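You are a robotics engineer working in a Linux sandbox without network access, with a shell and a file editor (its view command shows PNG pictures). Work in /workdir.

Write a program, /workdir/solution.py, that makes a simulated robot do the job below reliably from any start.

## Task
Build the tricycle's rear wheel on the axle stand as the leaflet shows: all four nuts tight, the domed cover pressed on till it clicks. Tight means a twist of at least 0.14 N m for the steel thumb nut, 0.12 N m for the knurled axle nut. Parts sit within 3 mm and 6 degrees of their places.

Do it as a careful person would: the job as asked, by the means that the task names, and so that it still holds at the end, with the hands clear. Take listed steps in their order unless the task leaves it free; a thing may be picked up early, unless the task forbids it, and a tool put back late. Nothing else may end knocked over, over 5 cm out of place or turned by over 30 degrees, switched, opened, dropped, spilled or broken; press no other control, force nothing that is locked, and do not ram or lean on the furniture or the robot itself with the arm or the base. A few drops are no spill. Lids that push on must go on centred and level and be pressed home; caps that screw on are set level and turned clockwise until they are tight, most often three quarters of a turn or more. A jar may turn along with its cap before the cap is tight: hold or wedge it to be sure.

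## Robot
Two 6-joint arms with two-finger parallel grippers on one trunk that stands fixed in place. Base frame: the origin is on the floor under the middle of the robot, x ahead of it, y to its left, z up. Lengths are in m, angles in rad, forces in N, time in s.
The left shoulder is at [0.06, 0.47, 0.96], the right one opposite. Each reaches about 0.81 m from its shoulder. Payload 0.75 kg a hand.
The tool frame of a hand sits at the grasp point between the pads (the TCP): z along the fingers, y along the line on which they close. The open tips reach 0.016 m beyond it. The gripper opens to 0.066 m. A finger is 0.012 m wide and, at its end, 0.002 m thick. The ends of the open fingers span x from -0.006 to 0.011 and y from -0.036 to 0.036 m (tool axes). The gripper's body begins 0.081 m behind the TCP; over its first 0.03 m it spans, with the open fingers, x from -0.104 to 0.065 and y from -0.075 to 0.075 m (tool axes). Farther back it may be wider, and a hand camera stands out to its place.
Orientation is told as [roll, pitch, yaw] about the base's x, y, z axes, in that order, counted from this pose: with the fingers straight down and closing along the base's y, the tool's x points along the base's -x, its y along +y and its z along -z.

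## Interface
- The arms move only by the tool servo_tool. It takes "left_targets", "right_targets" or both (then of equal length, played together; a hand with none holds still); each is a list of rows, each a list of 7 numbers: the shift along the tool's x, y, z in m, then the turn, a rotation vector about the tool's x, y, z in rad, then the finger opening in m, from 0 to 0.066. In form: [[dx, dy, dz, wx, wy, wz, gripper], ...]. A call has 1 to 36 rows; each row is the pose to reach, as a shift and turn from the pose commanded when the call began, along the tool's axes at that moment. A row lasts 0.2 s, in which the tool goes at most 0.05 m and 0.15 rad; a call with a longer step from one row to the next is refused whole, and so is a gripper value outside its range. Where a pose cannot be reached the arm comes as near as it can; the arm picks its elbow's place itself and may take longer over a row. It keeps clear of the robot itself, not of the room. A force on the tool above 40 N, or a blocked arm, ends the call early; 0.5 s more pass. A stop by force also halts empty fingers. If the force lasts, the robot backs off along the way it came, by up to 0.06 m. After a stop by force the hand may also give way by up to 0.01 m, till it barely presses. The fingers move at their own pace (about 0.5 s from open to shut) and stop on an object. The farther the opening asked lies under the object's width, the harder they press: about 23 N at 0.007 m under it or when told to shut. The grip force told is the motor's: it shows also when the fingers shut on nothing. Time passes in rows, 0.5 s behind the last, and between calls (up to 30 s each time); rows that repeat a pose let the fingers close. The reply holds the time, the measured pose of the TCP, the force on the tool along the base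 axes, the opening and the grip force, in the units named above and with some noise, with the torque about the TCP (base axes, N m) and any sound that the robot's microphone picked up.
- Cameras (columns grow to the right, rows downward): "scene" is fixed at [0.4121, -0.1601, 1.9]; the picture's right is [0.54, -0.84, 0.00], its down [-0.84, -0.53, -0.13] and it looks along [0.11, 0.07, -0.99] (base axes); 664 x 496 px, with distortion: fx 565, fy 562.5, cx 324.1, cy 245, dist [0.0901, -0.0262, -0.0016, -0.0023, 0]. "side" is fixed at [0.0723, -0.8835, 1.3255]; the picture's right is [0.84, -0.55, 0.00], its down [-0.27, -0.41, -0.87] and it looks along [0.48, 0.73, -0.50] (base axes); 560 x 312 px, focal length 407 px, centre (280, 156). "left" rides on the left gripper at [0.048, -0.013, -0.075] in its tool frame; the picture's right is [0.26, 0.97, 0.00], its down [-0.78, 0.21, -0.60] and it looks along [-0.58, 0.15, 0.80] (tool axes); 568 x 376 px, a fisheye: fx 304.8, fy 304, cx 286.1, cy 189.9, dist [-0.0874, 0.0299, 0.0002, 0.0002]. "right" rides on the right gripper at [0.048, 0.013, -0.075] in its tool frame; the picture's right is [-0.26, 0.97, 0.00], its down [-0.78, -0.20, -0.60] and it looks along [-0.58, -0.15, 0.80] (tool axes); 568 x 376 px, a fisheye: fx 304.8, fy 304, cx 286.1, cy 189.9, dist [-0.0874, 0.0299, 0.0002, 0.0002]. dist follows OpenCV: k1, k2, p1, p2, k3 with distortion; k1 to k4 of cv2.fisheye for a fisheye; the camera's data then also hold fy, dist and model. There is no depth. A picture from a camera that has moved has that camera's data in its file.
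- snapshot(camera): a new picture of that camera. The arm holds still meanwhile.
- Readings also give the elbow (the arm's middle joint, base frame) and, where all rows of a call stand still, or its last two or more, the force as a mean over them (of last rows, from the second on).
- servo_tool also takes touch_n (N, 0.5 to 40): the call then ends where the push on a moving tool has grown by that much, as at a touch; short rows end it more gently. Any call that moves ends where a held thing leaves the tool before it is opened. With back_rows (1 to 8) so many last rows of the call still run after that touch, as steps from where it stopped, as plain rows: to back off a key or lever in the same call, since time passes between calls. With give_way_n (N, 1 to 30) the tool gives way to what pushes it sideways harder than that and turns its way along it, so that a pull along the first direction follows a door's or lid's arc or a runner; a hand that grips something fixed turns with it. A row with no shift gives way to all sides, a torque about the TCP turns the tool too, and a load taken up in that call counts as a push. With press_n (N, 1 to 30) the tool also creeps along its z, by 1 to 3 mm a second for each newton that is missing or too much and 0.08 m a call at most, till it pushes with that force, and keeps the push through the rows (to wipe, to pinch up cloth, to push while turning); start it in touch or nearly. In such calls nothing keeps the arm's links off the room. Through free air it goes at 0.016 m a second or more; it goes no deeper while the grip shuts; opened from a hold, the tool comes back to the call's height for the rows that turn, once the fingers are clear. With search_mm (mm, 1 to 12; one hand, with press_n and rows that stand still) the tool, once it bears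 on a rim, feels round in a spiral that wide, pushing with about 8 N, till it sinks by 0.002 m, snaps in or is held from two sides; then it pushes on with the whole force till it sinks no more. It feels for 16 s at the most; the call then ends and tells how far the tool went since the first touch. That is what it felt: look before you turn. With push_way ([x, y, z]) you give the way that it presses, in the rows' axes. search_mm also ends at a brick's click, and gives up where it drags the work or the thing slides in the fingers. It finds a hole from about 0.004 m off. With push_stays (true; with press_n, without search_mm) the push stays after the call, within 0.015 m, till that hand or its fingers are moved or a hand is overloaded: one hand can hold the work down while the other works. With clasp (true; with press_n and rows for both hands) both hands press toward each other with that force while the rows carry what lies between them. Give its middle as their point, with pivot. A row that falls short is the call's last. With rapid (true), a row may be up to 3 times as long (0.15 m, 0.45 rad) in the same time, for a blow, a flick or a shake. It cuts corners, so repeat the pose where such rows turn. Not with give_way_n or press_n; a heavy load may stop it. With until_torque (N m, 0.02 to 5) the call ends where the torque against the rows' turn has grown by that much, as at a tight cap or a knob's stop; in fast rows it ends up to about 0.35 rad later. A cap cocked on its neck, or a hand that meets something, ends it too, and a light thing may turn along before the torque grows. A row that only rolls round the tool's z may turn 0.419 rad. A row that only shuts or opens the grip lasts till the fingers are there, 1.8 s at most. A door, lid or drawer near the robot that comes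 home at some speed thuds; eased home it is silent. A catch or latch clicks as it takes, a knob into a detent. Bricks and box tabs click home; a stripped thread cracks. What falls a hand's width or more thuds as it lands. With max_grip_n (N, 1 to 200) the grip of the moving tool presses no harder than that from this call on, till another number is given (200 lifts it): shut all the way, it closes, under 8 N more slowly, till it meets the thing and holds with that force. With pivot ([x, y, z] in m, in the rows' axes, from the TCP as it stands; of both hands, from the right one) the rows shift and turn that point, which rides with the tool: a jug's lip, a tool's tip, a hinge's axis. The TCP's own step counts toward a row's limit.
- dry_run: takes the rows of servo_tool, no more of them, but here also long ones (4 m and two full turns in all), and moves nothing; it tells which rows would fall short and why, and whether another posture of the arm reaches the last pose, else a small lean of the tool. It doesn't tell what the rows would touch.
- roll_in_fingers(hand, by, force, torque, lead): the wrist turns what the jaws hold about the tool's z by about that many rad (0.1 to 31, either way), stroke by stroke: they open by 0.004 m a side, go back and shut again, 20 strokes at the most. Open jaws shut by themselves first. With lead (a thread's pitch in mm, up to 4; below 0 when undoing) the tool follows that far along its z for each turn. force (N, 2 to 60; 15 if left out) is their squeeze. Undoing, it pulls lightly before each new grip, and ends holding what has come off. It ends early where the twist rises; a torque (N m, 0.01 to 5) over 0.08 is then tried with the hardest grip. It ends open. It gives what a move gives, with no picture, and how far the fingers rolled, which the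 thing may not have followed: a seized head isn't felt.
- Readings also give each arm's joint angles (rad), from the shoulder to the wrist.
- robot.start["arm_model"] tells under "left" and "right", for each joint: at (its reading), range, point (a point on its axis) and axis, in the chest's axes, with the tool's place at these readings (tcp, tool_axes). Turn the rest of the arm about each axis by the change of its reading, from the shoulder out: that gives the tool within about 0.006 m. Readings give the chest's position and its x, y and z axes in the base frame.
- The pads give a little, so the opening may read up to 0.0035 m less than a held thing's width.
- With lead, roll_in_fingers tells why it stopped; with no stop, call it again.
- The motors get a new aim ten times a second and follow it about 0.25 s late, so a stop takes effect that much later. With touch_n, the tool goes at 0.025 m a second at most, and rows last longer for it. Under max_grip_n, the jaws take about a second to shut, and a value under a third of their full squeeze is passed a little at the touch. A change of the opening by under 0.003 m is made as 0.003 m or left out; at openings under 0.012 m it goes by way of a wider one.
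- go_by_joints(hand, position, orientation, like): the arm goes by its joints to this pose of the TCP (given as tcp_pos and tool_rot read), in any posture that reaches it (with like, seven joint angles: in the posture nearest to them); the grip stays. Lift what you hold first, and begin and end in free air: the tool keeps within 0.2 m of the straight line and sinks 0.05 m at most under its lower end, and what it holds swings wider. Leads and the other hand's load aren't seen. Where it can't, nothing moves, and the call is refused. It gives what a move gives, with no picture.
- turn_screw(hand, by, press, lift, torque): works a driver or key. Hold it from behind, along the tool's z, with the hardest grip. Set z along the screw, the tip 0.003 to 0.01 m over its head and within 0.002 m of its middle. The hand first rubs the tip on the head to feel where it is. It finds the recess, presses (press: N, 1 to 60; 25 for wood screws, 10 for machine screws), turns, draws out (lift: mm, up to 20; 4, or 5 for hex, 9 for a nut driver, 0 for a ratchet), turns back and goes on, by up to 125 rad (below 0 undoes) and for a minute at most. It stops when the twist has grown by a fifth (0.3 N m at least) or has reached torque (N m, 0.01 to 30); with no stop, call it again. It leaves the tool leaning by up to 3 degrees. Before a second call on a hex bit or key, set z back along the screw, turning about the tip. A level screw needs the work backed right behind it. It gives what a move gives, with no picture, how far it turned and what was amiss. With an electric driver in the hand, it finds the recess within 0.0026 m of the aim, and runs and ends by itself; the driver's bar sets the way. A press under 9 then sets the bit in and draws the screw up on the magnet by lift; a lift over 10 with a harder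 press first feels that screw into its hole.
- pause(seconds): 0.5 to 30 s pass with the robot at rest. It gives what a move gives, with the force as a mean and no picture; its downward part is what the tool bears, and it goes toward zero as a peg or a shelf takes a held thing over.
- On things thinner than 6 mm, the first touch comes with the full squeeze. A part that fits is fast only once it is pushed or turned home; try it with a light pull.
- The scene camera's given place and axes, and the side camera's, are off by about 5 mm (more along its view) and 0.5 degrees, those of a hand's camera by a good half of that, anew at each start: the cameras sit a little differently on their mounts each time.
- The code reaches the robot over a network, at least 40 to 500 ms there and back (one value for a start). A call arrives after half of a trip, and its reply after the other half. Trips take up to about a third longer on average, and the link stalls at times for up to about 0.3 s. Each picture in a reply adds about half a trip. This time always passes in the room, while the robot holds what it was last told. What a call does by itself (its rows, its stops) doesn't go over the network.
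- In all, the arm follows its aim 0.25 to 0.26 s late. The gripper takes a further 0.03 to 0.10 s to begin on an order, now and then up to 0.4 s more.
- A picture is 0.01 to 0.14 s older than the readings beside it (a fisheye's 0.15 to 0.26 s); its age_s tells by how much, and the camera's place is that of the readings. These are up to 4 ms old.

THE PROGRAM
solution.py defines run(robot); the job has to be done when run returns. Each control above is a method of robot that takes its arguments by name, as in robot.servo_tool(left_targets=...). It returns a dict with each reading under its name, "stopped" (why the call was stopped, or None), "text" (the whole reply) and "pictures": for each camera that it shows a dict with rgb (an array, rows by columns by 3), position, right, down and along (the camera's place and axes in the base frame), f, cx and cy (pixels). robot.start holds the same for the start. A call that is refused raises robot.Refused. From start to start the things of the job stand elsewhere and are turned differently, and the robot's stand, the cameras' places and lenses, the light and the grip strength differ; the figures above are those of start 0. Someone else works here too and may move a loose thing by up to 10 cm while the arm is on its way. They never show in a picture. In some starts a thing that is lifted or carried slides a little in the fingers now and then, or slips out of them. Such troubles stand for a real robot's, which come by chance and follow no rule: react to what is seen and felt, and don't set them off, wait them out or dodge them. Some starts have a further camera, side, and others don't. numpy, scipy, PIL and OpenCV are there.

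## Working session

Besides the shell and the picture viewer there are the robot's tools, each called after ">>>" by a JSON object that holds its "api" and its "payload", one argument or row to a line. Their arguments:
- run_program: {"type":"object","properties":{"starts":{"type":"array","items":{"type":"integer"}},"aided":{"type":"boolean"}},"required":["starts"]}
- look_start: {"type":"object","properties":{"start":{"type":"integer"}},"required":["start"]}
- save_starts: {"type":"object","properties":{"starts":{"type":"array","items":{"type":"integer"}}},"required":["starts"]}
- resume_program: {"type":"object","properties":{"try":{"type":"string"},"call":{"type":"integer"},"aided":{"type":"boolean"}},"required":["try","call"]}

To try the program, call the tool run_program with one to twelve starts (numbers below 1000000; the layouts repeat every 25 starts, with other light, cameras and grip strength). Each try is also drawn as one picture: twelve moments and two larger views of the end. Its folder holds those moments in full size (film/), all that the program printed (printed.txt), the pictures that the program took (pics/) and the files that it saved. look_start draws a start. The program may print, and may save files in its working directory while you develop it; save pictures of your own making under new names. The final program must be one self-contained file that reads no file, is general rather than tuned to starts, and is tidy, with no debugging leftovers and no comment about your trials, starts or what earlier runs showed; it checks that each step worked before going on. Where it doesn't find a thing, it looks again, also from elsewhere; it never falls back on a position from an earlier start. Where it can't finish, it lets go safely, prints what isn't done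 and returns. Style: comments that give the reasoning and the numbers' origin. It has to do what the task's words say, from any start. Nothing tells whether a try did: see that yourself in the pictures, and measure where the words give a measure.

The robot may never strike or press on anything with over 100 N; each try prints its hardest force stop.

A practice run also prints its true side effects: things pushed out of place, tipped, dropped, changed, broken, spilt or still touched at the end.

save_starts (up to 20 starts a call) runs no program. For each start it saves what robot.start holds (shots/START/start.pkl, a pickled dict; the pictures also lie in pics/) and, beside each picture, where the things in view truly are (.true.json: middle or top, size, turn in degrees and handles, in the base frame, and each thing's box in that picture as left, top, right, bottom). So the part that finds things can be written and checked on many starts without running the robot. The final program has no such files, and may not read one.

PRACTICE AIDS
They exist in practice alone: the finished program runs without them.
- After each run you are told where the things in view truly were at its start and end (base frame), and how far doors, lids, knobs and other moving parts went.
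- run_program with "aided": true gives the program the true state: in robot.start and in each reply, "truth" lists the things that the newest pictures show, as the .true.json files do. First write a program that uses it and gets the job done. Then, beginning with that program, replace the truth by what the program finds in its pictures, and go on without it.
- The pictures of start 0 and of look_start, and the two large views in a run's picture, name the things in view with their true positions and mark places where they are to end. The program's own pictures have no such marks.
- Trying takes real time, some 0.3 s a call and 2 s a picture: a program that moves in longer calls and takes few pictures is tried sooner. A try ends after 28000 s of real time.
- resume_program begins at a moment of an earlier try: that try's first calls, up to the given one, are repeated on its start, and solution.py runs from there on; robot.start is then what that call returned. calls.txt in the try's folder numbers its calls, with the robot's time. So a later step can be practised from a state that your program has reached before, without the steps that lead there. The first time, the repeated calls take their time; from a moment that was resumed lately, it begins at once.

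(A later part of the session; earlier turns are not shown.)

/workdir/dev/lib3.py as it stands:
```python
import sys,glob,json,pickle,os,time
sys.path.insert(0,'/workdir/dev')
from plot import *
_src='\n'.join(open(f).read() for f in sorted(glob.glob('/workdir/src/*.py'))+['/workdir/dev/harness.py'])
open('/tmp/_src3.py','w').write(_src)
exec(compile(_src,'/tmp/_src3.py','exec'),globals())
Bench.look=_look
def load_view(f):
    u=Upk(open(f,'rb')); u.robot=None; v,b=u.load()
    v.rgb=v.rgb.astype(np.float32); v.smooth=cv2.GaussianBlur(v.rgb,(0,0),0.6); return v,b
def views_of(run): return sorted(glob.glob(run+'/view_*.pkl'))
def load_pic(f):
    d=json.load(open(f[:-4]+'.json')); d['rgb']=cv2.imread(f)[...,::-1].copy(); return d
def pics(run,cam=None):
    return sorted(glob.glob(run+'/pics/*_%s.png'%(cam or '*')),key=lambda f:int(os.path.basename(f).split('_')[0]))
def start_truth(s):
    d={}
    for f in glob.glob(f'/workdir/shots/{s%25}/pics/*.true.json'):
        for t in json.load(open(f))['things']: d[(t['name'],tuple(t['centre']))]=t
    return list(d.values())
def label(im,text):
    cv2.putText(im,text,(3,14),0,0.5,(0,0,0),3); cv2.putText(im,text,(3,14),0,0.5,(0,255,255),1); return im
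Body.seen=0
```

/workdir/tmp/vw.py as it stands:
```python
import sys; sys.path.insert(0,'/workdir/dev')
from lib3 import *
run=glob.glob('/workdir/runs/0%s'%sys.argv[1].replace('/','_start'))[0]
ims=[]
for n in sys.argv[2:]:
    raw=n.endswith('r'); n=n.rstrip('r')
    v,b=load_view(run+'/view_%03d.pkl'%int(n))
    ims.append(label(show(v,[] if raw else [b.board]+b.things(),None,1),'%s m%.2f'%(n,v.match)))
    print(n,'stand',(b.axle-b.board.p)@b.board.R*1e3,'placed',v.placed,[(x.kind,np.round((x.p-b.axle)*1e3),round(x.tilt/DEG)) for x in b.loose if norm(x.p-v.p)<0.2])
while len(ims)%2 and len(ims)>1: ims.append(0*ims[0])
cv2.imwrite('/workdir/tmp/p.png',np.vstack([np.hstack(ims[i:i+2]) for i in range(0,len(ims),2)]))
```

>>> {"api": "run_program", "payload": {
  "starts": [127,128,132,133,136,137,140,141,143,144,146,147],
  "aided": true
}}

```text
start 127: the program ran to its end; ended at 1969 s after 787 calls; force stops 0; side effects: none; picture: runs/042_start127/film.png
truly, at the start (base frame, m): black axle collar middle [0.453, 0.256, 0.755], turned 110.0 degrees; studded wheel disc middle [0.676, -0.295, 0.765], turned -90.0 degrees; solid tyre middle [0.685, 0.209, 0.76], turned 27.0 degrees; drilled wheel disc middle [0.537, -0.504, 0.755], turned -157.0 degrees; nylon wheel bush middle [0.497, 0.247, 0.758], turned 139.0 degrees; thick axle washer middle [0.49, 0.13, 0.759], turned -90.0 degrees; steel thumb nut middle [0.509, -0.096, 0.759], turned -17.0 degrees; steel thumb nut middle [0.456, -0.053, 0.759], turned -71.0 degrees; steel thumb nut middle [0.542, -0.289, 0.759], turned 33.0 degrees; knurled axle nut middle [0.434, 0.033, 0.751], turned 21.0 degrees; domed axle cover middle [0.49, 0.005, 0.759], turned -90.0 degrees;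 wheel board middle [0.6, -0.1, 0.752], turned -90.0 degrees; axle stand middle [0.64, -0.1, 0.795], turned -90.0 degrees
truly, at the end (base frame, m): black axle collar middle [0.644, -0.103, 0.779], turned 96.0 degrees; studded wheel disc middle [0.644, -0.103, 0.801], turned -25.0 degrees; solid tyre middle [0.644, -0.103, 0.799], turned 52.0 degrees; drilled wheel disc middle [0.645, -0.103, 0.807], turned -146.0 degrees; nylon wheel bush middle [0.644, -0.102, 0.816], turned 139.0 degrees; thick axle washer middle [0.645, -0.102, 0.827], turned 30.0 degrees; steel thumb nut middle [0.6, -0.106, 0.812], turned 158.0 degrees; steel thumb nut middle [0.67, -0.139, 0.812], turned -70.0 degrees; steel thumb nut middle [0.663, -0.063, 0.812], turned 132.0 degrees; knurled axle nut middle [0.645, -0.103, 0.837], turned -116.0 degrees; domed axle cover middle [0.645, -0.103, 0.841], turned -126.0 degrees
! press dome
The wheel is built: four nuts tight, the cover clicked home.
!end: calls 787 t=1969 cpu=111

start 128: the program ran to its end; ended at 1944 s after 817 calls; force stops 0; side effects: none; picture: runs/042_start128/film.png
truly, at the start (base frame, m): black axle collar middle [0.547, 0.339, 0.746], turned -80.0 degrees; studded wheel disc middle [0.677, -0.358, 0.765], turned 75.0 degrees; solid tyre middle [0.692, 0.212, 0.76], turned -1.0 degrees; drilled wheel disc middle [0.471, -0.46, 0.757], turned 158.0 degrees; nylon wheel bush middle [0.562, 0.203, 0.758], turned -113.0 degrees; thick axle washer middle [0.49, 0.13, 0.759], turned -90.0 degrees; steel thumb nut middle [0.582, -0.242, 0.759], turned 164.0 degrees; steel thumb nut middle [0.492, -0.27, 0.759], turned 145.0 degrees; steel thumb nut middle [0.533, -0.337, 0.759],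 turned 29.0 degrees; knurled axle nut middle [0.441, -0.098, 0.755], turned 137.0 degrees; domed axle cover middle [0.472, -0.033, 0.759], turned -173.0 degrees; wheel board middle [0.6, -0.1, 0.752], turned -90.0 degrees; axle stand middle [0.64, -0.1, 0.795], turned -90.0 degrees
truly, at the end (base frame, m): studded wheel disc middle [0.645, -0.098, 0.801], turned -132.0 degrees; solid tyre middle [0.644, -0.099, 0.799], turned 45.0 degrees; drilled wheel disc middle [0.645, -0.098, 0.807], turned -13.0 degrees; nylon wheel bush middle [0.645, -0.098, 0.816], turned -107.0 degrees; thick axle washer middle [0.646, -0.099, 0.827], turned -77.0 degrees; steel thumb nut middle [0.603, -0.112, 0.812], turned 37.0 degrees; steel thumb nut middle [0.678, -0.128, 0.812], turned 157.0 degrees; steel thumb nut middle [0.654, -0.055, 0.812], turned 142.0 degrees; knurled axle nut middle [0.645, -0.098, 0.837], turned 76.0 degrees; domed axle cover middle [0.645, -0.098, 0.841], turned -165.0 degrees
! belief of the stand shifted
Trying again: the stand is not where it was.
The wheel is built: four nuts tight, the cover clicked home.
!end: calls 817 t=1943 cpu=101

start 132: the program ran to its end; ended at 1855 s after 792 calls; force stops 0; side effects: none; picture: runs/042_start132/film.png
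truly, at the start (base frame, m): black axle collar middle [0.585, 0.306, 0.755], turned -32.0 degrees; studded wheel disc middle [0.626, -0.245, 0.765], turned -90.0 degrees; solid tyre middle [0.58, 0.149, 0.76], turned 175.0 degrees; drilled wheel disc middle [0.47, -0.423, 0.757], turned 172.0 degrees; nylon wheel bush middle [0.491, 0.288, 0.758], turned -34.0 degrees; thick axle washer middle [0.44, 0.18, 0.759], turned -90.0 degrees; steel thumb nut middle [0.409, -0.12, 0.759], turned -129.0 degrees; steel thumb nut middle [0.513, -0.174, 0.759], turned 139.0 degrees; steel thumb nut middle [0.411, -0.307, 0.759], turned -130.0 degrees; knurled axle nut middle [0.379, 0.13, 0.75], turned 86.0 degrees; domed axle cover middle [0.44, 0.055, 0.759], turned -90.0 degrees; wheel board middle [0.55, -0.05, 0.752], turned -90.0 degrees; axle stand middle [0.59, -0.05, 0.795], turned -90.0 degrees
truly, at the end (base frame, m): black axle collar middle [0.593, -0.05, 0.779], turned -69.0 degrees; studded wheel disc middle [0.593, -0.05, 0.801], turned -11.0 degrees; solid tyre middle [0.593, -0.05, 0.799], turned -140.0 degrees; drilled wheel disc middle [0.594, -0.05, 0.807], turned -131.0 degrees; nylon wheel bush middle [0.593, -0.05, 0.816], turned 26.0 degrees; thick axle washer middle [0.593, -0.05, 0.827], turned 4.0 degrees; steel thumb nut middle [0.626, -0.079, 0.812], turned -19.0 degrees; steel thumb nut middle [0.601, -0.007, 0.812], turned -44.0 degrees; steel thumb nut middle [0.552, -0.065, 0.812], turned -148.0 degrees; knurled axle nut middle [0.593, -0.05, 0.837], turned 53.0 degrees; domed axle cover middle [0.593, -0.05, 0.841], turned -102.0 degrees
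! press dome
The wheel is built: four nuts tight, the cover clicked home.
!end: calls 792 t=1854 cpu=117

start 133: the program ran to its end; ended at 2166 s after 931 calls; force stops 1, the hardest at 40 N; side effects: none; picture: runs/042_start133/film.png
truly, at the start (base frame, m): black axle collar middle [0.564, 0.323, 0.755], turned -61.0 degrees; studded wheel disc middle [0.626, -0.245, 0.765], turned -90.0 degrees; solid tyre middle [0.627, 0.176, 0.76], turned 3.0 degrees; drilled wheel disc middle [0.481, -0.423, 0.757], turned -88.0 degrees; nylon wheel bush middle [0.488, 0.196, 0.758], turned 170.0 degrees; thick axle washer middle [0.44, 0.18, 0.759], turned -90.0 degrees; steel thumb nut middle [0.502, -0.166, 0.759], turned -157.0 degrees; steel thumb nut middle [0.446, -0.021, 0.759], turned -4.0 degrees; steel thumb nut middle [0.412, -0.268, 0.759], turned -151.0 degrees; knurled axle nut middle [0.38, 0.058, 0.75], turned 171.0 degrees; domed axle cover middle [0.437, -0.082, 0.759], turned -41.0 degrees; wheel board middle [0.55, -0.05, 0.752], turned -90.0 degrees; axle stand middle [0.59, -0.05, 0.795], turned -90.0 degrees
truly, at the end (base frame, m): black axle collar middle [0.596, -0.05, 0.779], turned -124.0 degrees; studded wheel disc middle [0.595, -0.05, 0.801], turned -35.0 degrees; solid tyre middle [0.596, -0.05, 0.799], turned 15.0 degrees; drilled wheel disc middle [0.595, -0.05, 0.807], turned -36.0 degrees; nylon wheel bush middle [0.595, -0.05, 0.816], turned 114.0 degrees; thick axle washer middle [0.595, -0.05, 0.827], turned -81.0 degrees; steel thumb nut middle [0.614, -0.089, 0.812], turned -142.0 degrees; steel thumb nut middle [0.62, -0.014, 0.812], turned 137.0 degrees; steel thumb nut middle [0.551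, -0.046, 0.812], turned 37.0 degrees; knurled axle nut middle [0.595, -0.05, 0.837], turned -177.0 degrees; domed axle cover middle [0.595, -0.05, 0.841], turned -95.0 degrees
! dropping the nut
Trying again: dropped on purpose.
!  [733] stopped: stopped in row 13 (right hand): the force on the tool passed its limit at 40 N (the readings are from after th
Trying again: stopped in row 13 (right hand): the force on the tool passed its limit at 40 N (the readings are from after the stop); the commanded pose is now the measured one.
The wheel is built: four nuts tight, the cover clicked home.
!end: calls 931 t=2166 cpu=153

start 136: the program ran to its end; ended at 1941 s after 743 calls; force stops 0; side effects: none; picture: runs/042_start136/film.png
truly, at the start (base frame, m): black axle collar middle [0.453, 0.134, 0.755], turned -78.0 degrees; studded wheel disc middle [0.702, -0.44, 0.765], turned 104.0 degrees; solid tyre middle [0.672, 0.133, 0.76], turned 86.0 degrees; drilled wheel disc middle [0.528, -0.505, 0.757], turned -90.0 degrees; nylon wheel bush middle [0.465, 0.223, 0.749], turned 113.0 degrees; thick axle washer middle [0.49, 0.03, 0.759], turned -90.0 degrees; steel thumb nut middle [0.531, -0.315, 0.759], turned -93.0 degrees; steel thumb nut middle [0.483, -0.149, 0.759], turned -157.0 degrees; steel thumb nut middle [0.432, -0.397, 0.75], turned -28.0 degrees; knurled axle nut middle [0.441, -0.176, 0.755], turned -46.0 degrees; domed axle cover middle [0.49, -0.095, 0.759], turned -90.0 degrees; wheel board middle [0.6, -0.2, 0.752], turned -90.0 degrees; axle stand middle [0.64, -0.2, 0.795], turned -90.0 degrees
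truly, at the end (base frame, m): black axle collar middle [0.645, -0.201, 0.779], turned -154.0 degrees; studded wheel disc middle [0.645, -0.201, 0.801], turned -144.0 degrees; solid tyre middle [0.645, -0.201, 0.799], turned 79.0 degrees; drilled wheel disc middle [0.645, -0.2, 0.807], turned -25.0 degrees; nylon wheel bush middle [0.646, -0.201, 0.816], turned 127.0 degrees; thick axle washer middle [0.646, -0.201, 0.827], turned -125.0 degrees; steel thumb nut middle [0.663, -0.16, 0.812], turned 98.0 degrees; steel thumb nut middle [0.602, -0.206, 0.812], turned 84.0 degrees; steel thumb nut middle [0.671, -0.236, 0.812], turned 122.0 degrees; knurled axle nut middle [0.646, -0.201, 0.837], turned -29.0 degrees; domed axle cover middle [0.646, -0.201, 0.841], turned -144.0 degrees
The wheel is built: four nuts tight, the cover clicked home.
!end: calls 743 t=1940 cpu=101

start 137: the program ran to its end; ended at 1891 s after 759 calls; force stops 0; side effects: none; picture: runs/042_start137/film.png
truly, at the start (base frame, m): black axle collar middle [0.377, 0.098, 0.755], turned 142.0 degrees; studded wheel disc middle [0.576, -0.395, 0.765], turned -90.0 degrees; solid tyre middle [0.509, 0.02, 0.76], turned -179.0 degrees; drilled wheel disc middle [0.381, -0.587, 0.757], turned 76.0 degrees; nylon wheel bush middle [0.495, 0.233, 0.749], turned 17.0 degrees; thick axle washer middle [0.39, 0.03, 0.759], turned -90.0 degrees; steel thumb nut middle [0.395, -0.101, 0.759], turned 38.0 degrees; steel thumb nut middle [0.377, -0.378, 0.759], turned -131.0 degrees; steel thumb nut middle [0.571, -0.506, 0.759], turned -36.0 degrees; knurled axle nut middle [0.368, -0.045, 0.755], turned 151.0 degrees; domed axle cover middle [0.406, -0.167, 0.759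], turned 177.0 degrees; axle stand middle [0.54, -0.2, 0.795], turned -90.0 degrees; wheel board middle [0.5, -0.2, 0.752], turned -90.0 degrees; teal painting t-shirt middle [0.701, 0.387, 0.771], its own corners (two of the hem, then the upper outer ends) [[0.667, 0.374, 0.747], [0.694, 0.37, 0.741], [0.759, 0.302, 0.741], [0.673, 0.489, 0.741]], the middle of its top edge [0.745, 0.405, 0.742], 21% lying open
truly, at the end (base frame, m): black axle collar middle [0.545, -0.2, 0.779], turned 22.0 degrees; studded wheel disc middle [0.545, -0.2, 0.801], turned -20.0 degrees; solid tyre middle [0.545, -0.2, 0.799], turned 147.0 degrees; drilled wheel disc middle [0.545, -0.2, 0.807], turned -141.0 degrees; nylon wheel bush middle [0.545, -0.2, 0.816], turned 36.0 degrees; thick axle washer middle [0.545, -0.2, 0.827], turned -120.0 degrees; steel thumb nut middle [0.501, -0.208, 0.812], turned -84.0 degrees; steel thumb nut middle [0.573, -0.234, 0.812], turned -96.0 degrees; steel thumb nut middle [0.559, -0.159, 0.812], turned 134.0 degrees; knurled axle nut middle [0.545, -0.2, 0.837], turned 64.0 degrees; domed axle cover middle [0.545, -0.2, 0.841], turned 167.0 degrees; wheel board middle [0.501, -0.2, 0.752], turned -90.0 degrees; axle stand middle [0.545, -0.2, 0.795], turned -90.0 degrees
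! press dome
The wheel is built: four nuts tight, the cover clicked home.
!end: calls 759 t=1890 cpu=84

start 140: the program ran to its end; ended at 2339 s after 967 calls; force stops 1, the hardest at 40 N; side effects: none; picture: runs/042_start140/film.png
truly, at the start (base frame, m): black axle collar middle [0.433, 0.119, 0.751], turned -25.0 degrees; studded wheel disc middle [0.708, -0.309, 0.765], turned -89.0 degrees; solid tyre middle [0.637, 0.143, 0.76], turned -89.0 degrees; drilled wheel disc middle [0.579, -0.479, 0.757], turned -99.0 degrees; nylon wheel bush middle [0.633, 0.329, 0.749], turned -108.0 degrees; thick axle washer middle [0.49, 0.13, 0.759], turned -90.0 degrees; steel thumb nut middle [0.561, -0.242, 0.759], turned 145.0 degrees; steel thumb nut middle [0.457, -0.239, 0.759], turned -122.0 degrees; steel thumb nut middle [0.569, -0.351, 0.759], turned -120.0 degrees; knurled axle nut middle [0.507, 0.067, 0.755], turned 125.0 degrees; domed axle cover middle [0.45, -0.113, 0.759], turned 31.0 degrees
truly, at the end (base frame, m): black axle collar middle [0.601, -0.093, 0.779], turned 104.0 degrees; studded wheel disc middle [0.601, -0.093, 0.801], turned -9.0 degrees; solid tyre middle [0.602, -0.094, 0.799], turned -90.0 degrees; drilled wheel disc middle [0.601, -0.093, 0.807], turned 110.0 degrees; nylon wheel bush middle [0.601, -0.093, 0.816], turned -60.0 degrees; thick axle washer middle [0.6, -0.093, 0.827], turned -9.0 degrees; steel thumb nut middle [0.608, -0.049, 0.812], turned -103.0 degrees; steel thumb nut middle [0.635, -0.12, 0.812], turned -84.0 degrees; steel thumb nut middle [0.56, -0.109, 0.812], turned -86.0 degrees; knurled axle nut middle [0.601, -0.093, 0.837], turned 126.0 degrees; domed axle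 cover middle [0.601, -0.093, 0.841], turned -26.0 degrees
!  [120] stopped: stopped in row 7 (left hand): the held thing left the tool; the commanded pose is now the measured one
Trying again: stopped in row 7 (left hand): the held thing left the tool; the commanded pose is now the measured one.
!  [175] stopped: stopped in row 10 (right hand): the force on the tool passed its limit at 40 N (the readings are from after th
Trying again: stopped in row 10 (right hand): the force on the tool passed its limit at 40 N (the readings are from after the stop); the commanded pose is now the measured one.
!  [395] stopped: stopped in row 9 (right hand): the held thing left the tool; the commanded pose is now the measured one
Trying again: stopped in row 9 (right hand): the held thing left the tool; the commanded pose is now the measured one.
Trying again: something is in the way of the thumb nut.
Trying again: something is in the way of the thumb nut.
Trying again: something is in the way of the thumb nut.
Trying again: something is in the way of the thumb nut.
! press dome
The wheel is built: four nuts tight, the cover clicked home.
!end: calls 967 t=2338 cpu=163

start 141: the program ran to its end; ended at 1817 s after 804 calls; force stops 0; side effects: none; picture: runs/042_start141/film.png
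truly, at the start (base frame, m): black axle collar middle [0.501, 0.29, 0.755], turned 128.0 degrees; studded wheel disc middle [0.669, -0.333, 0.765], turned 175.0 degrees; solid tyre middle [0.64, 0.206, 0.76], turned 2.0 degrees; drilled wheel disc middle [0.464, -0.453, 0.756], turned -140.0 degrees; nylon wheel bush middle [0.487, 0.219, 0.758], turned -165.0 degrees; thick axle washer middle [0.44, 0.18, 0.759], turned -90.0 degrees; steel thumb nut middle [0.442, -0.046, 0.759], turned 22.0 degrees; steel thumb nut middle [0.453, 0.007, 0.759], turned 157.0 degrees; steel thumb nut middle [0.558, -0.278, 0.759], turned 89.0 degrees; knurled axle nut middle [0.38, 0.052, 0.75], turned -93.0 degrees; domed axle cover middle [0.558, -0.164, 0.759], turned 65.0 degrees; wheel board middle [0.55, -0.05, 0.752], turned -90.0 degrees; axle stand middle [0.59, -0.05, 0.795], turned -90.0 degrees
truly, at the end (base frame, m): black axle collar middle [0.591, -0.052, 0.779], turned 28.0 degrees; studded wheel disc middle [0.591, -0.052, 0.801], turned -9.0 degrees; solid tyre middle [0.59, -0.052, 0.799], turned 50.0 degrees; drilled wheel disc middle [0.591, -0.051, 0.807], turned 112.0 degrees; nylon wheel bush middle [0.591, -0.051, 0.816], turned 163.0 degrees; thick axle washer middle [0.591, -0.052, 0.827], turned -130.0 degrees; steel thumb nut middle [0.549, -0.067, 0.812], turned -50.0 degrees; steel thumb nut middle [0.625, -0.079, 0.812], turned -125.0 degrees; steel thumb nut middle [0.598, -0.008, 0.812], turned -141.0 degrees; knurled axle nut middle [0.591, -0.052, 0.837], turned 146.0 degrees; domed axle cover middle [0.591, -0.052, 0.841], turned 30.0 degrees
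!  [149] stopped: stopped in row 7 (right hand): the held thing left the tool; the commanded pose is now the measured one
Trying again: stopped in row 7 (right hand): the held thing left the tool; the commanded pose is now the measured one.
!  [622] stopped: stopped in row 14 (left hand): the held thing left the tool; the commanded pose is now the measured one
Trying again: stopped in row 14 (left hand): the held thing left the tool; the commanded pose is now the measured one.
! press dome
The wheel is built: four nuts tight, the cover clicked home.
!end: calls 804 t=1817 cpu=109

start 143: the program ran to its end; ended at 1808 s after 755 calls; force stops 0; side effects: none; picture: runs/042_start143/film.png
truly, at the start (base frame, m): black axle collar middle [0.478, 0.153, 0.755], turned 92.0 degrees; studded wheel disc middle [0.576, -0.395, 0.765], turned -90.0 degrees; solid tyre middle [0.582, 0.018, 0.76], turned 99.0 degrees; drilled wheel disc middle [0.405, -0.529, 0.757], turned -102.0 degrees; nylon wheel bush middle [0.462, 0.236, 0.749], turned 17.0 degrees; thick axle washer middle [0.39, 0.03, 0.759], turned -90.0 degrees; steel thumb nut middle [0.369, -0.158, 0.759], turned -121.0 degrees; steel thumb nut middle [0.658, -0.207, 0.759], turned 60.0 degrees; steel thumb nut middle [0.583, -0.494, 0.759], turned 32.0 degrees; knurled axle nut middle [0.326, -0.276, 0.751], turned -86.0 degrees; domed axle cover middle [0.46, -0.324, 0.759], turned 121.0 degrees; wheel board middle [0.5, -0.2, 0.752], turned -90.0 degrees; axle stand middle [0.54, -0.2, 0.795], turned -90.0 degrees
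truly, at the end (base frame, m): black axle collar middle [0.544, -0.2, 0.779], turned 47.0 degrees; studded wheel disc middle [0.543, -0.2, 0.801], turned -8.0 degrees; solid tyre middle [0.543, -0.201, 0.799], turned 67.0 degrees; drilled wheel disc middle [0.543, -0.2, 0.807], turned -10.0 degrees; nylon wheel bush middle [0.543, -0.2, 0.816], turned 39.0 degrees; thick axle washer middle [0.543, -0.2, 0.827], turned -112.0 degrees; steel thumb nut middle [0.578, -0.228, 0.812], turned -97.0 degrees; steel thumb nut middle [0.502, -0.217, 0.812], turned 38.0 degrees; steel thumb nut middle [0.55, -0.157, 0.812], turned -133.0 degrees; domed axle cover middle [0.543, -0.2, 0.841], turned 133.0 degrees; wheel board middle [0.501, -0.2, 0.752], turned -90.0 degrees; axle stand middle [0.543, -0.2, 0.795], turned -90.0 degrees
The wheel is built: four nuts tight, the cover clicked home.
!end: calls 755 t=1808 cpu=119

start 144: the program ran to its end; ended at 1994 s after 824 calls; force stops 0; side effects: none; picture: runs/042_start144/film.png
truly, at the start (base frame, m): black axle collar middle [0.54, 0.304, 0.755], turned -70.0 degrees; studded wheel disc middle [0.626, -0.245, 0.765], turned -90.0 degrees; solid tyre middle [0.605, 0.175, 0.76], turned -90.0 degrees; drilled wheel disc middle [0.437, -0.435, 0.757], turned 39.0 degrees; nylon wheel bush middle [0.614, 0.373, 0.749], turned -80.0 degrees; thick axle washer middle [0.44, 0.18, 0.759], turned -90.0 degrees; steel thumb nut middle [0.409, -0.128, 0.759], turned -23.0 degrees; steel thumb nut middle [0.395, -0.072, 0.759], turned -164.0 degrees; steel thumb nut middle [0.581, -0.345, 0.759], turned 161.0 degrees; knurled axle nut middle [0.379, 0.138, 0.75], turned -67.0 degrees; domed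 axle cover middle [0.459, -0.184, 0.759], turned -81.0 degrees; wheel board middle [0.55, -0.05, 0.752], turned -90.0 degrees; axle stand middle [0.59, -0.05, 0.795], turned -90.0 degrees
truly, at the end (base frame, m): black axle collar middle [0.594, -0.05, 0.779], turned -160.0 degrees; studded wheel disc middle [0.594, -0.051, 0.801], turned -10.0 degrees; solid tyre middle [0.594, -0.051, 0.799], turned 59.0 degrees; drilled wheel disc middle [0.594, -0.051, 0.807], turned 111.0 degrees; nylon wheel bush middle [0.594, -0.051, 0.816], turned -117.0 degrees; thick axle washer middle [0.594, -0.051, 0.827], turned -80.0 degrees; steel thumb nut middle [0.601, -0.007, 0.812], turned 63.0 degrees; steel thumb nut middle [0.627, -0.079, 0.812], turned -111.0 degrees; steel thumb nut middle [0.552, -0.066, 0.812], turned 44.0 degrees; knurled axle nut middle [0.594, -0.051, 0.837], turned -157.0 degrees; domed axle cover middle [0.594, -0.051, 0.841], turned -128.0 degrees
! dropping the nut
Trying again: dropped on purpose.
The wheel is built: four nuts tight, the cover clicked home.
!end: calls 824 t=1994 cpu=105

start 146: the program ran to its end; ended at 2128 s after 765 calls; force stops 0; side effects: none; picture: runs/042_start146/film.png
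truly, at the start (base frame, m): black axle collar middle [0.492, 0.15, 0.755], turned 130.0 degrees; studded wheel disc middle [0.626, -0.245, 0.765], turned -90.0 degrees; solid tyre middle [0.632, 0.215, 0.76], turned 93.0 degrees; drilled wheel disc middle [0.526, -0.434, 0.757], turned -1.0 degrees; nylon wheel bush middle [0.487, 0.25, 0.758], turned -125.0 degrees; thick axle washer middle [0.44, 0.18, 0.759], turned -90.0 degrees; steel thumb nut middle [0.451, -0.217, 0.759], turned -24.0 degrees; steel thumb nut middle [0.397, -0.139, 0.759], turned 8.0 degrees; steel thumb nut middle [0.404, -0.395, 0.759], turned -87.0 degrees; knurled axle nut middle [0.383, -0.03, 0.751], turned 105.0 degrees; domed axle cover middle [0.458, -0.009, 0.759], turned -150.0 degrees; wheel board middle [0.55, -0.05, 0.752], turned -90.0 degrees; axle stand middle [0.59, -0.05, 0.795], turned -90.0 degrees
truly, at the end (base frame, m): black axle collar middle [0.596, -0.05, 0.779], turned 94.0 degrees; studded wheel disc middle [0.596, -0.05, 0.801], turned 108.0 degrees; solid tyre middle [0.596, -0.05, 0.799], turned 163.0 degrees; drilled wheel disc middle [0.596, -0.05, 0.807], turned -133.0 degrees; nylon wheel bush middle [0.597, -0.05, 0.816], turned -150.0 degrees; thick axle washer middle [0.597, -0.05, 0.827], turned -81.0 degrees; steel thumb nut middle [0.629, -0.079, 0.812], turned 152.0 degrees; steel thumb nut middle [0.555, -0.064, 0.812], turned -40.0 degrees; steel thumb nut middle [0.605, -0.007, 0.812], turned 141.0 degrees; knurled axle nut middle [0.597, -0.05, 0.837], turned -25.0 degrees; domed axle cover middle [0.597, -0.05, 0.841], turned -130.0 degrees
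! press dome
The wheel is built: four nuts tight, the cover clicked home.
!end: calls 765 t=2127 cpu=91

start 147: the program ran to its end; ended at 1658 s after 721 calls; force stops 0; side effects: none; picture: runs/042_start147/film.png
truly, at the start (base frame, m): black axle collar middle [0.515, 0.142, 0.755], turned 56.0 degrees; studded wheel disc middle [0.723, -0.332, 0.765], turned -84.0 degrees; solid tyre middle [0.709, 0.201, 0.76], turned 114.0 degrees; drilled wheel disc middle [0.616, -0.539, 0.757], turned 99.0 degrees; nylon wheel bush middle [0.5, 0.298, 0.749], turned 146.0 degrees; thick axle washer middle [0.54, 0.08, 0.759], turned -90.0 degrees; steel thumb nut middle [0.598, -0.308, 0.759], turned 145.0 degrees; steel thumb nut middle [0.563, -0.102, 0.759], turned 52.0 degrees; steel thumb nut middle [0.618, -0.355, 0.759], turned -106.0 degrees; knurled axle nut middle [0.493, -0.063, 0.755], turned 172.0 degrees; domed axle cover middle [0.516, -0.19, 0.759], turned 60.0 degrees
truly, at the end (base frame, m): black axle collar middle [0.691, -0.151, 0.779], turned -96.0 degrees; studded wheel disc middle [0.691, -0.151, 0.801], turned -20.0 degrees; solid tyre middle [0.69, -0.151, 0.799], turned 116.0 degrees; drilled wheel disc middle [0.691, -0.151, 0.807], turned -140.0 degrees; nylon wheel bush middle [0.533, -0.291, 0.758], turned 118.0 degrees; thick axle washer middle [0.541, 0.08, 0.759], turned -90.0 degrees; steel thumb nut middle [0.719, -0.185, 0.812], turned -117.0 degrees; steel thumb nut middle [0.706, -0.11, 0.812], turned -141.0 degrees; steel thumb nut middle [0.647, -0.158, 0.812], turned -176.0 degrees; knurled axle nut middle [0.494, -0.063, 0.755], turned 172.0 degrees; domed axle cover middle [0.517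, -0.19, 0.759], turned 60.0 degrees
!  [459] stopped: stopped in row 6 (right hand): the held thing left the tool; the commanded pose is now the measured one
Trying again: stopped in row 6 (right hand): the held thing left the tool; the commanded pose is now the measured one.
! belief of the stand shifted
Trying again: something is in the way of the bush.
Stopped: no grasp on the bush serves to put it on. Not done: bush, washer, axle nut, cover.
!end: calls 721 t=1658 cpu=111
```

```bash
cd /workdir; grep -n "" runs/042_start140/out.txt | sed -n '25,100p' | cut -c1-175
```

```text
25: [70]   gauge m 0.70/0.65 n 118 [-1.  -0.2 24.8] tilt 0.5 est-true [-0.5  1.   0.5] z 24.3 tilt 0 yaw 136.0
26:== state 01 at call 70, t=161, cpu=34
27:   real 6 min
28: [72] pick studded disc right at [  66.9 -210.6    0.8] tilt 0 slant 35 az 11 seat ease 0.40
29: [80]   closed 21.2 of 21.6 28.4 moved [ 0.1  1.1 -0.2]
30: [82]   hold m 0.43/0.35 n 326 shift [-0.7  0.   2. ] turn [-0.7  0.   0.6] w 21.2 est-true [-2.   2.8  2.4] z 25.3 tilt 1 yaw -89.0
31: [82] put on studded disc ease 0.41 
32: [84]   hold m 0.35/0.30 n 330 shift [0. 0. 0.] turn [0. 0. 0.] w 21.0 est-true [-1.4  3.6  5.3] z 98.3 tilt 0 yaw -74.0
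33:      settle 4 [-0.5  0.4 -1.5] [-0.1  0.1  0.1]
34: [89]   hold m 0.35/0.29 n 331 shift [0. 0. 0.] turn [0. 0. 0.] w 21.0 est-true [-1.3  3.9  5. ] z 93.3 tilt 0 yaw -74.0
35:      settle 4 [-0.1 -0.1  2.7] [ 0.1 -0.2  0.1]
36: [94]   hold m 0.35/0.29 n 331 shift [0. 0. 0.] turn [0. 0. 0.] w 21.0 est-true [-1.5  4.   5.1] z 92.3 tilt 0 yaw -74.0
37: [94]   line_up [-0.  -0.2 98.4] tilt [ 0.1 -0.2  0.2]
38: [96]   wiggle [-1.5  2.1 96.9] tilt [ 0.2  0.4 -0.1]
39: [103]   wiggle [-0.7  2.8 41.4] tilt [ 0.2  0.5 -0. ]
40: [104]   slide_on [ 0.2  3.  41.3] tilt [0.  0.1 0.3]
41: [105]   hold m 0.31/0.23 n 283 shift [0. 0. 0.] turn [0. 0. 0.] w 21.0 est-true [-2.7  3.5  5.1] z 35.3 tilt 1 yaw -74.0
42: [109]   gauge m 0.73/0.63 n 274 [-0.2 -0.  36.1] tilt 0.5 est-true [ 0.6  1.4 -0.2] z 36.3 tilt 0 yaw -74.0
43:== state 02 at call 109, t=233, cpu=39
44:   real 10 min
45: [112] pick tyre left at [ -4.4 242.6  -0.3] tilt 0 slant 30 az 0 seat ease 0.20
46: [119]   closed 19.2 of 19.3 28.2 moved [ 0.5 -0.   0.3]
47:!  [120] stopped: stopped in row 7 (left hand): the held thing left the tool; the commanded pose is now the measured one
48:Trying again: stopped in row 7 (left hand): the held thing left the tool; the commanded pose is now the measured one.
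49:== state mishap120 at call 120, t=259, cpu=42
50: [127] pick tyre left at [ -4.2 246.7  -0.3] tilt 0 slant 30 az -20 seat ease 0.20
51: [134]   closed 19.2 of 19.3 28.1 moved [ 0.2 -0.1  0.4]
52: [136]   hold m 0.93/0.88 n 102 shift [ 0.4 -0.2  0.1] turn [ 0.5 -0.4 -0.2] w 19.2 est-true [-1.3  1.5 -0.3] z 25.3 tilt 1 yaw -89.0
53: [138]   hold m 0.87/0.82 n 105 shift [ 0.5  0.  -0.4] turn [ 0.1 -0.3 -0.4] w 19.1 est-true [-0.6  2.2 -2.2] z 129.3 tilt 0 yaw -106.0
54: [140]   hold m 0.87/0.79 n 105 shift [ 0.  0. -0.] turn [ 0.  -0.1 -0.1] w 19.1 est-true [-1.   1.7 -1.8] z 129.3 tilt 1 yaw -106.0
55: [140] pick tyre right at [-173.    98.1  128.8] tilt 0 slant 30 az 38 seat ease 0.20
56:      settle 1 [ 0.  -1.  -1.3] [ 0.1  0.  -0.3]
57: [145]   closed 18.5 of 19.3 28.1 moved [ 0.3  3.6 -0.2]
58: [150]   hold m 0.72/0.66 n 128 shift [ 0.9 -0.5 -0.5] turn [-0.1  0.1 -0. ] w 18.5 est-true [-0.1  1.5 -0.4] z 124.3 tilt 1 yaw -105.0
59: [150] put on tyre ease 0.12 
60: [152]   hold m 0.75/0.68 n 128 shift [ 0.2  0.  -0.2] turn [ 0.1  0.1 -0.1] w 18.5 est-true [ 0.7  1.  -0.7] z 100.3 tilt 0 yaw -117.0
61: [158]   hold m 0.75/0.68 n 120 shift [-0.2  0.  -0. ] turn [-0.2 -0.1 -0.1] w 18.5 est-true [ 0.5  0.8 -0.9] z 56.3 tilt 0 yaw -117.0
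62:      settle 2 [ 0.3 -0.3  2. ] [-0.  -0.2 -0.2]
63: [161]   hold m 0.75/0.67 n 121 shift [-0.1  0.  -0.1] turn [ 0.   0.2 -0.1] w 18.5 est-true [ 0.2  0.3 -1.2] z 53.3 tilt 0 yaw -117.0
64: [163]   hold m 0.75/0.67 n 120 shift [-0.  0.  0.] turn [-0.  -0.  -0.1] w 18.5 est-true [ 0.1 -0.1 -0.7] z 51.3 tilt 0 yaw -118.0
65: [163]   line_up [-0.5 -0.6 51.9] tilt [-0.1 -0.2  0.1]
66: [166]   wiggle [-1.2 -1.  41.5] tilt [ 0.1  0.1 -0.6]
67: [168]   wiggle [-0.9 -0.8 42.6] tilt [ 0.4  0.3 -0.7]
68: [169]   slide_on [ 1.8 -0.8 41.9] tilt [-0.2 -0.6 -0.1]
69: [170]   hold m 0.87/0.76 n 83 shift [-0.2 -0.  -1.2] turn [-0.8  0.3  0.1] w 18.4 est-true [ 1.  -0.1 -0.5] z 39.3 tilt 1 yaw -117.0
70: [174] stand shifted [-1.6  2.2  0. ] match 0.59/0.58
71: [174]   gauge m 0.45/0.28 n 105 [-0.5 -2.1 48. ] tilt 0.7 est-true [-0.5 -0.3  5.5] z 32.3 tilt 5 yaw -121.0
72:!  [175] stopped: stopped in row 10 (right hand): the force on the tool passed its limit at 40 N (the readings are from after th
73:Trying again: stopped in row 10 (right hand): the force on the tool passed its limit at 40 N (the readings are from after the stop); the commanded pose is now the measured 
74:== state mishap175 at call 175, t=356, cpu=51
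75: [182] find_stand moved [-53.8   5.3   0. ]
76: [183]   gauge m 0.55/0.46 n 165 [ 1.8 -0.6 45.4] tilt 2.1 est-true [4.6 1.5 0.8] z 36.3 tilt 4 yaw -177.0
77: [185] stand shifted [ 1.1 -1.7  0. ] match 0.58/0.52
78: [185]   gauge m 0.64/0.60 n 408 [-2.4 -1.  45.5] tilt 2.5 est-true [ 1.3 -0.5  0.9] z 36.3 tilt 4 yaw -177.0
79: [187]   gauge m 0.58/0.45 n 433 [-2.3  0.2 45.8] tilt 2.4 est-true [ 1.6 -0.1  1.2] z 36.3 tilt 4 yaw -177.0
80: [187] pick tyre right at [-2.5 -0.  45.5] tilt 2 slant 0 az -43 seat ease 0.18
81: [189] stand shifted [-4.9  0.1  0. ] match 0.44/0.50
82: [197]   closed 18.9 of 19.3 27.8 moved [-0.5  0.5  0.3]
83: [199]   hold m 0.75/0.71 n 86 shift [ 0.3 -1.  -3. ] turn [-0.1 -1.   0. ] w 18.7 est-true [-4.9  0.8  1.4] z 59.3 tilt 5 yaw -177.0
84: [199] put on tyre ease 0.49 
85: [201] stand shifted [2.  0.1 0. ] match 0.64/0.55
86: [201]   hold m 0.76/0.72 n 86 shift [-0.1  0.  -0.3] turn [-0.2 -0.6 -0.3] w 18.7 est-true [-0.9  1.2 -0.1] z 96.3 tilt 1 yaw 165.0
87:      settle 5 [ 0.2 -1.6 -4.2] [-0.1  0.1 -0. ]
88: [207]   hold m 0.76/0.69 n 89 shift [ 1.1 -0.4 -0.5] turn [ 0.3  0.4 -0.1] w 18.6 est-true [-0.1  0.3  0.5] z 49.3 tilt 1 yaw 166.0
89: [212]   hold m 0.77/0.69 n 93 shift [ 0.2 -0.1 -0.2] turn [ 0.1 -0.1 -0.1] w 18.6 est-true [ 0.6  1.  -0.1] z 51.3 tilt 0 yaw 166.0
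90: [214]   hold m 0.78/0.72 n 93 shift [ 0.5 -0.1  0. ] turn [0.1 0.6 0.2] w 18.6 est-true [ 0.4 -0.4 -0.3] z 51.3 tilt 0 yaw 166.0
91:      settle 5 [ 0.7 -1.8 -1.4] [-0.4 -0.  -0. ]
92: [219]   line_up [ 0.8 -2.  49.6] tilt [-0.4 -0.  -0. ]
93: [220]   slide_on [ 0.3  0.2 40.2] tilt [ 0.1  0.1 -0.1]
94: [221]   hold m 0.74/0.68 n 74 shift [0.1 0.  0.2] turn [ 0.1 -0.   0. ] w 18.6 est-true [0.8 0.3 0.6] z 38.3 tilt 1 yaw 165.0
95: [225]   gauge m 0.87/0.80 n 179 [ 0.1 -0.8 39.4] tilt 0.2 est-true [ 0.3  0.4 -0.2] z 39.3 tilt 0 yaw 165.0
96:== state 03 at call 225, t=440, cpu=62
97:   real 17 min
98: [227] pick drilled disc right at [  -4.7 -383.8   -0.2] tilt 0 slant 25 az -49 seat ease 0.74
99:      settle 1 [-0.1 -0.6 -2. ] [-0.1  0.3 -0.2]
100:      settle 6 [1.8 1.7 4.8] [ 0.4 -0.5  0.3]
```

```bash
cd /workdir; cat tmp/tl.py; python3 tmp/tl.py 42/140 163 183 tyre stand; python3 tmp/vw.py 42/140 170r 174r 174 183r
```

```text
import sys,glob,pickle,numpy as np
np.set_printoptions(precision=1,suppress=True,linewidth=200)
run=glob.glob('/workdir/runs/0%s'%sys.argv[1].replace('/','_start'))[0]
L=pickle.load(open(run+'/log.pkl','rb'))
for e in L[int(sys.argv[2])-1:int(sys.argv[3])]:
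    r=e['rep']; kw=e['kw']
    if e['call']=='snapshot':
        print(e['n'],'snap',kw['camera'],' | '.join('%s %s y%s t%s'%(t['name'].split()[-2][:4]+t['name'].split()[-1][:4],np.array(t['centre'])*1e3,t['yaw'],t['tilt']) for t in r.get('truth') or [] if any(k in t['name'] for k in sys.argv[4:])))
    else:
        s='right' if 'right_targets' in kw else 'left'; rows=kw[s+'_targets']
        print(e['n'],'t%.1f'%r['t'],s[0],len(rows),'rows g%.0f'%(rows[-1][6]*1e3),'R'*bool(kw.get('rapid')),'tcp',np.array(r[s+'_tcp_pos'])*1e3,'yaw %.0f'%np.degrees(r[s+'_tool_rot'][2]),'F',np.array(r[s+'_ft_force']),'Tz %.2f w %.1f'%(r[s+'_torque'][2],r[s+'_gripper_width']*1e3),r.get('heard') or '',(r['stopped'] or '')[:30])
163 snap right solityre [ 640. -101.  812.] y-118.0 t0 | axlestan [ 640. -100.  795.] y-90.0 t0
164 t332.8 r 7 rows g0  tcp [ 671.9 -161.5  812.1] yaw 30 F [-5.7 -3.1  0.4] Tz -0.01 w 18.5  
165 t334.4 r 4 rows g0  tcp [ 672.9 -161.4  809.7] yaw 31 F [-7.5 -4.2  2.2] Tz 0.10 w 18.5  
166 t338.9 r 18 rows g0  tcp [ 670.2 -162.9  809.8] yaw 30 F [-3.  -2.2  1.5] Tz 0.02 w 18.5  
167 t340.5 r 4 rows g0  tcp [ 672.1 -161.7  810.1] yaw 31 F [-6.  -3.1  2.7] Tz 0.16 w 18.5  
168 t344.9 r 18 rows g0  tcp [ 670.4 -162.8  810.5] yaw 30 F [-5.  -2.6  0.3] Tz -0.26 w 18.5  
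169 t346.5 r 4 rows g0  tcp [ 673.  -161.1  810.6] yaw 31 F [-7.9 -5.3  2.6] Tz 0.14 w 18.4  
170 snap right solityre [ 641. -100.  801.] y-117.0 t1 | axlestan [ 640. -100.  795.] y-90.0 t0
171 t349.2 r 4 rows g0  tcp [ 673.5 -160.7  810.5] yaw 31 F [4.2 1.7 0.4] Tz 0.09 w 18.4  
172 t350.4 r 1 rows g29  tcp [ 675.5 -165.8  810.7] yaw 31 F [ 5.8  2.4 -2.4] Tz 0.14 w 29.3  
173 t352.7 r 7 rows g29  tcp [ 669.9 -168.5  815.8] yaw 30 F [ 12.9   7.2 -15.7] Tz -0.35 w 29.5  
174 snap right solityre [ 639. -101.  802.] y-121.0 t5 | axlestan [ 638. -101.  795.] y-91.0 t0
175 t356.3 r 12 rows g66  tcp [ 617.9 -172.6  815.2] yaw 26 F [-5.3 -1.8  2.5] Tz 0.96 w 65.8  stopped in row 10 (right hand)
176 t357.9 l 4 rows g29  tcp [242.8 325.4 978.1] yaw -16 F [ 0.5 -0.5 -0.6] Tz 0.00 w 29.1  
177 t359.1 l 1 rows g39  tcp [242.3 325.  978.1] yaw -16 F [-1.9  1.2 -1.4] Tz 0.04 w 39.1  
178 t360.8 r 4 rows g66  tcp [ 618.5 -172.2  814.2] yaw 27 F [-5.9 -0.5  2.6] Tz 0.88 w 66.0  
179 t361.8 r 1 rows g66  tcp [ 618.5 -172.1  814.1] yaw 27 F [-5.6 -0.4  3.3] Tz 0.84 w 66.0  
180 t363.6 r 5 rows g66  tcp [ 619.3 -169.2  841.3] yaw 25 F [ 3.   5.4 -3.9] Tz -0.02 w 66.0  
181 t367.6 r 16 rows g66  tcp [ 250.4 -332.1  961.5] yaw 20 F [1.8 1.3 0.5] Tz 0.05 w 66.0  
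182 snap scene solityre [582. -96. 804.] y-177.0 t4
183 snap right solityre [582. -96. 804.] y-177.0 t4
170 stand [40.4 -1.4 -0. ] placed True [('thumb nut', array([ -71., -252.,    0.]), 0), ('cover', array([-191.,  -11.,    0.]), 0), ('thumb nut', array([ -79., -142.,    0.]), 0), ('thumb nut', array([-183., -138.,   -0.]), 0)]
174 stand [38.9  0.8 -0. ] placed True [('thumb nut', array([ -70., -254.,    0.]), 0), ('thumb nut', array([ -78., -144.,    0.]), 0), ('thumb nut', array([-182., -140.,   -0.]), 0)]
174 stand [38.9  0.8 -0. ] placed True [('thumb nut', array([ -70., -254.,    0.]), 0), ('thumb nut', array([ -78., -144.,    0.]), 0), ('thumb nut', array([-182., -140.,   -0.]), 0)]
183 stand [-14.9   6.2  -0. ] placed True []
```

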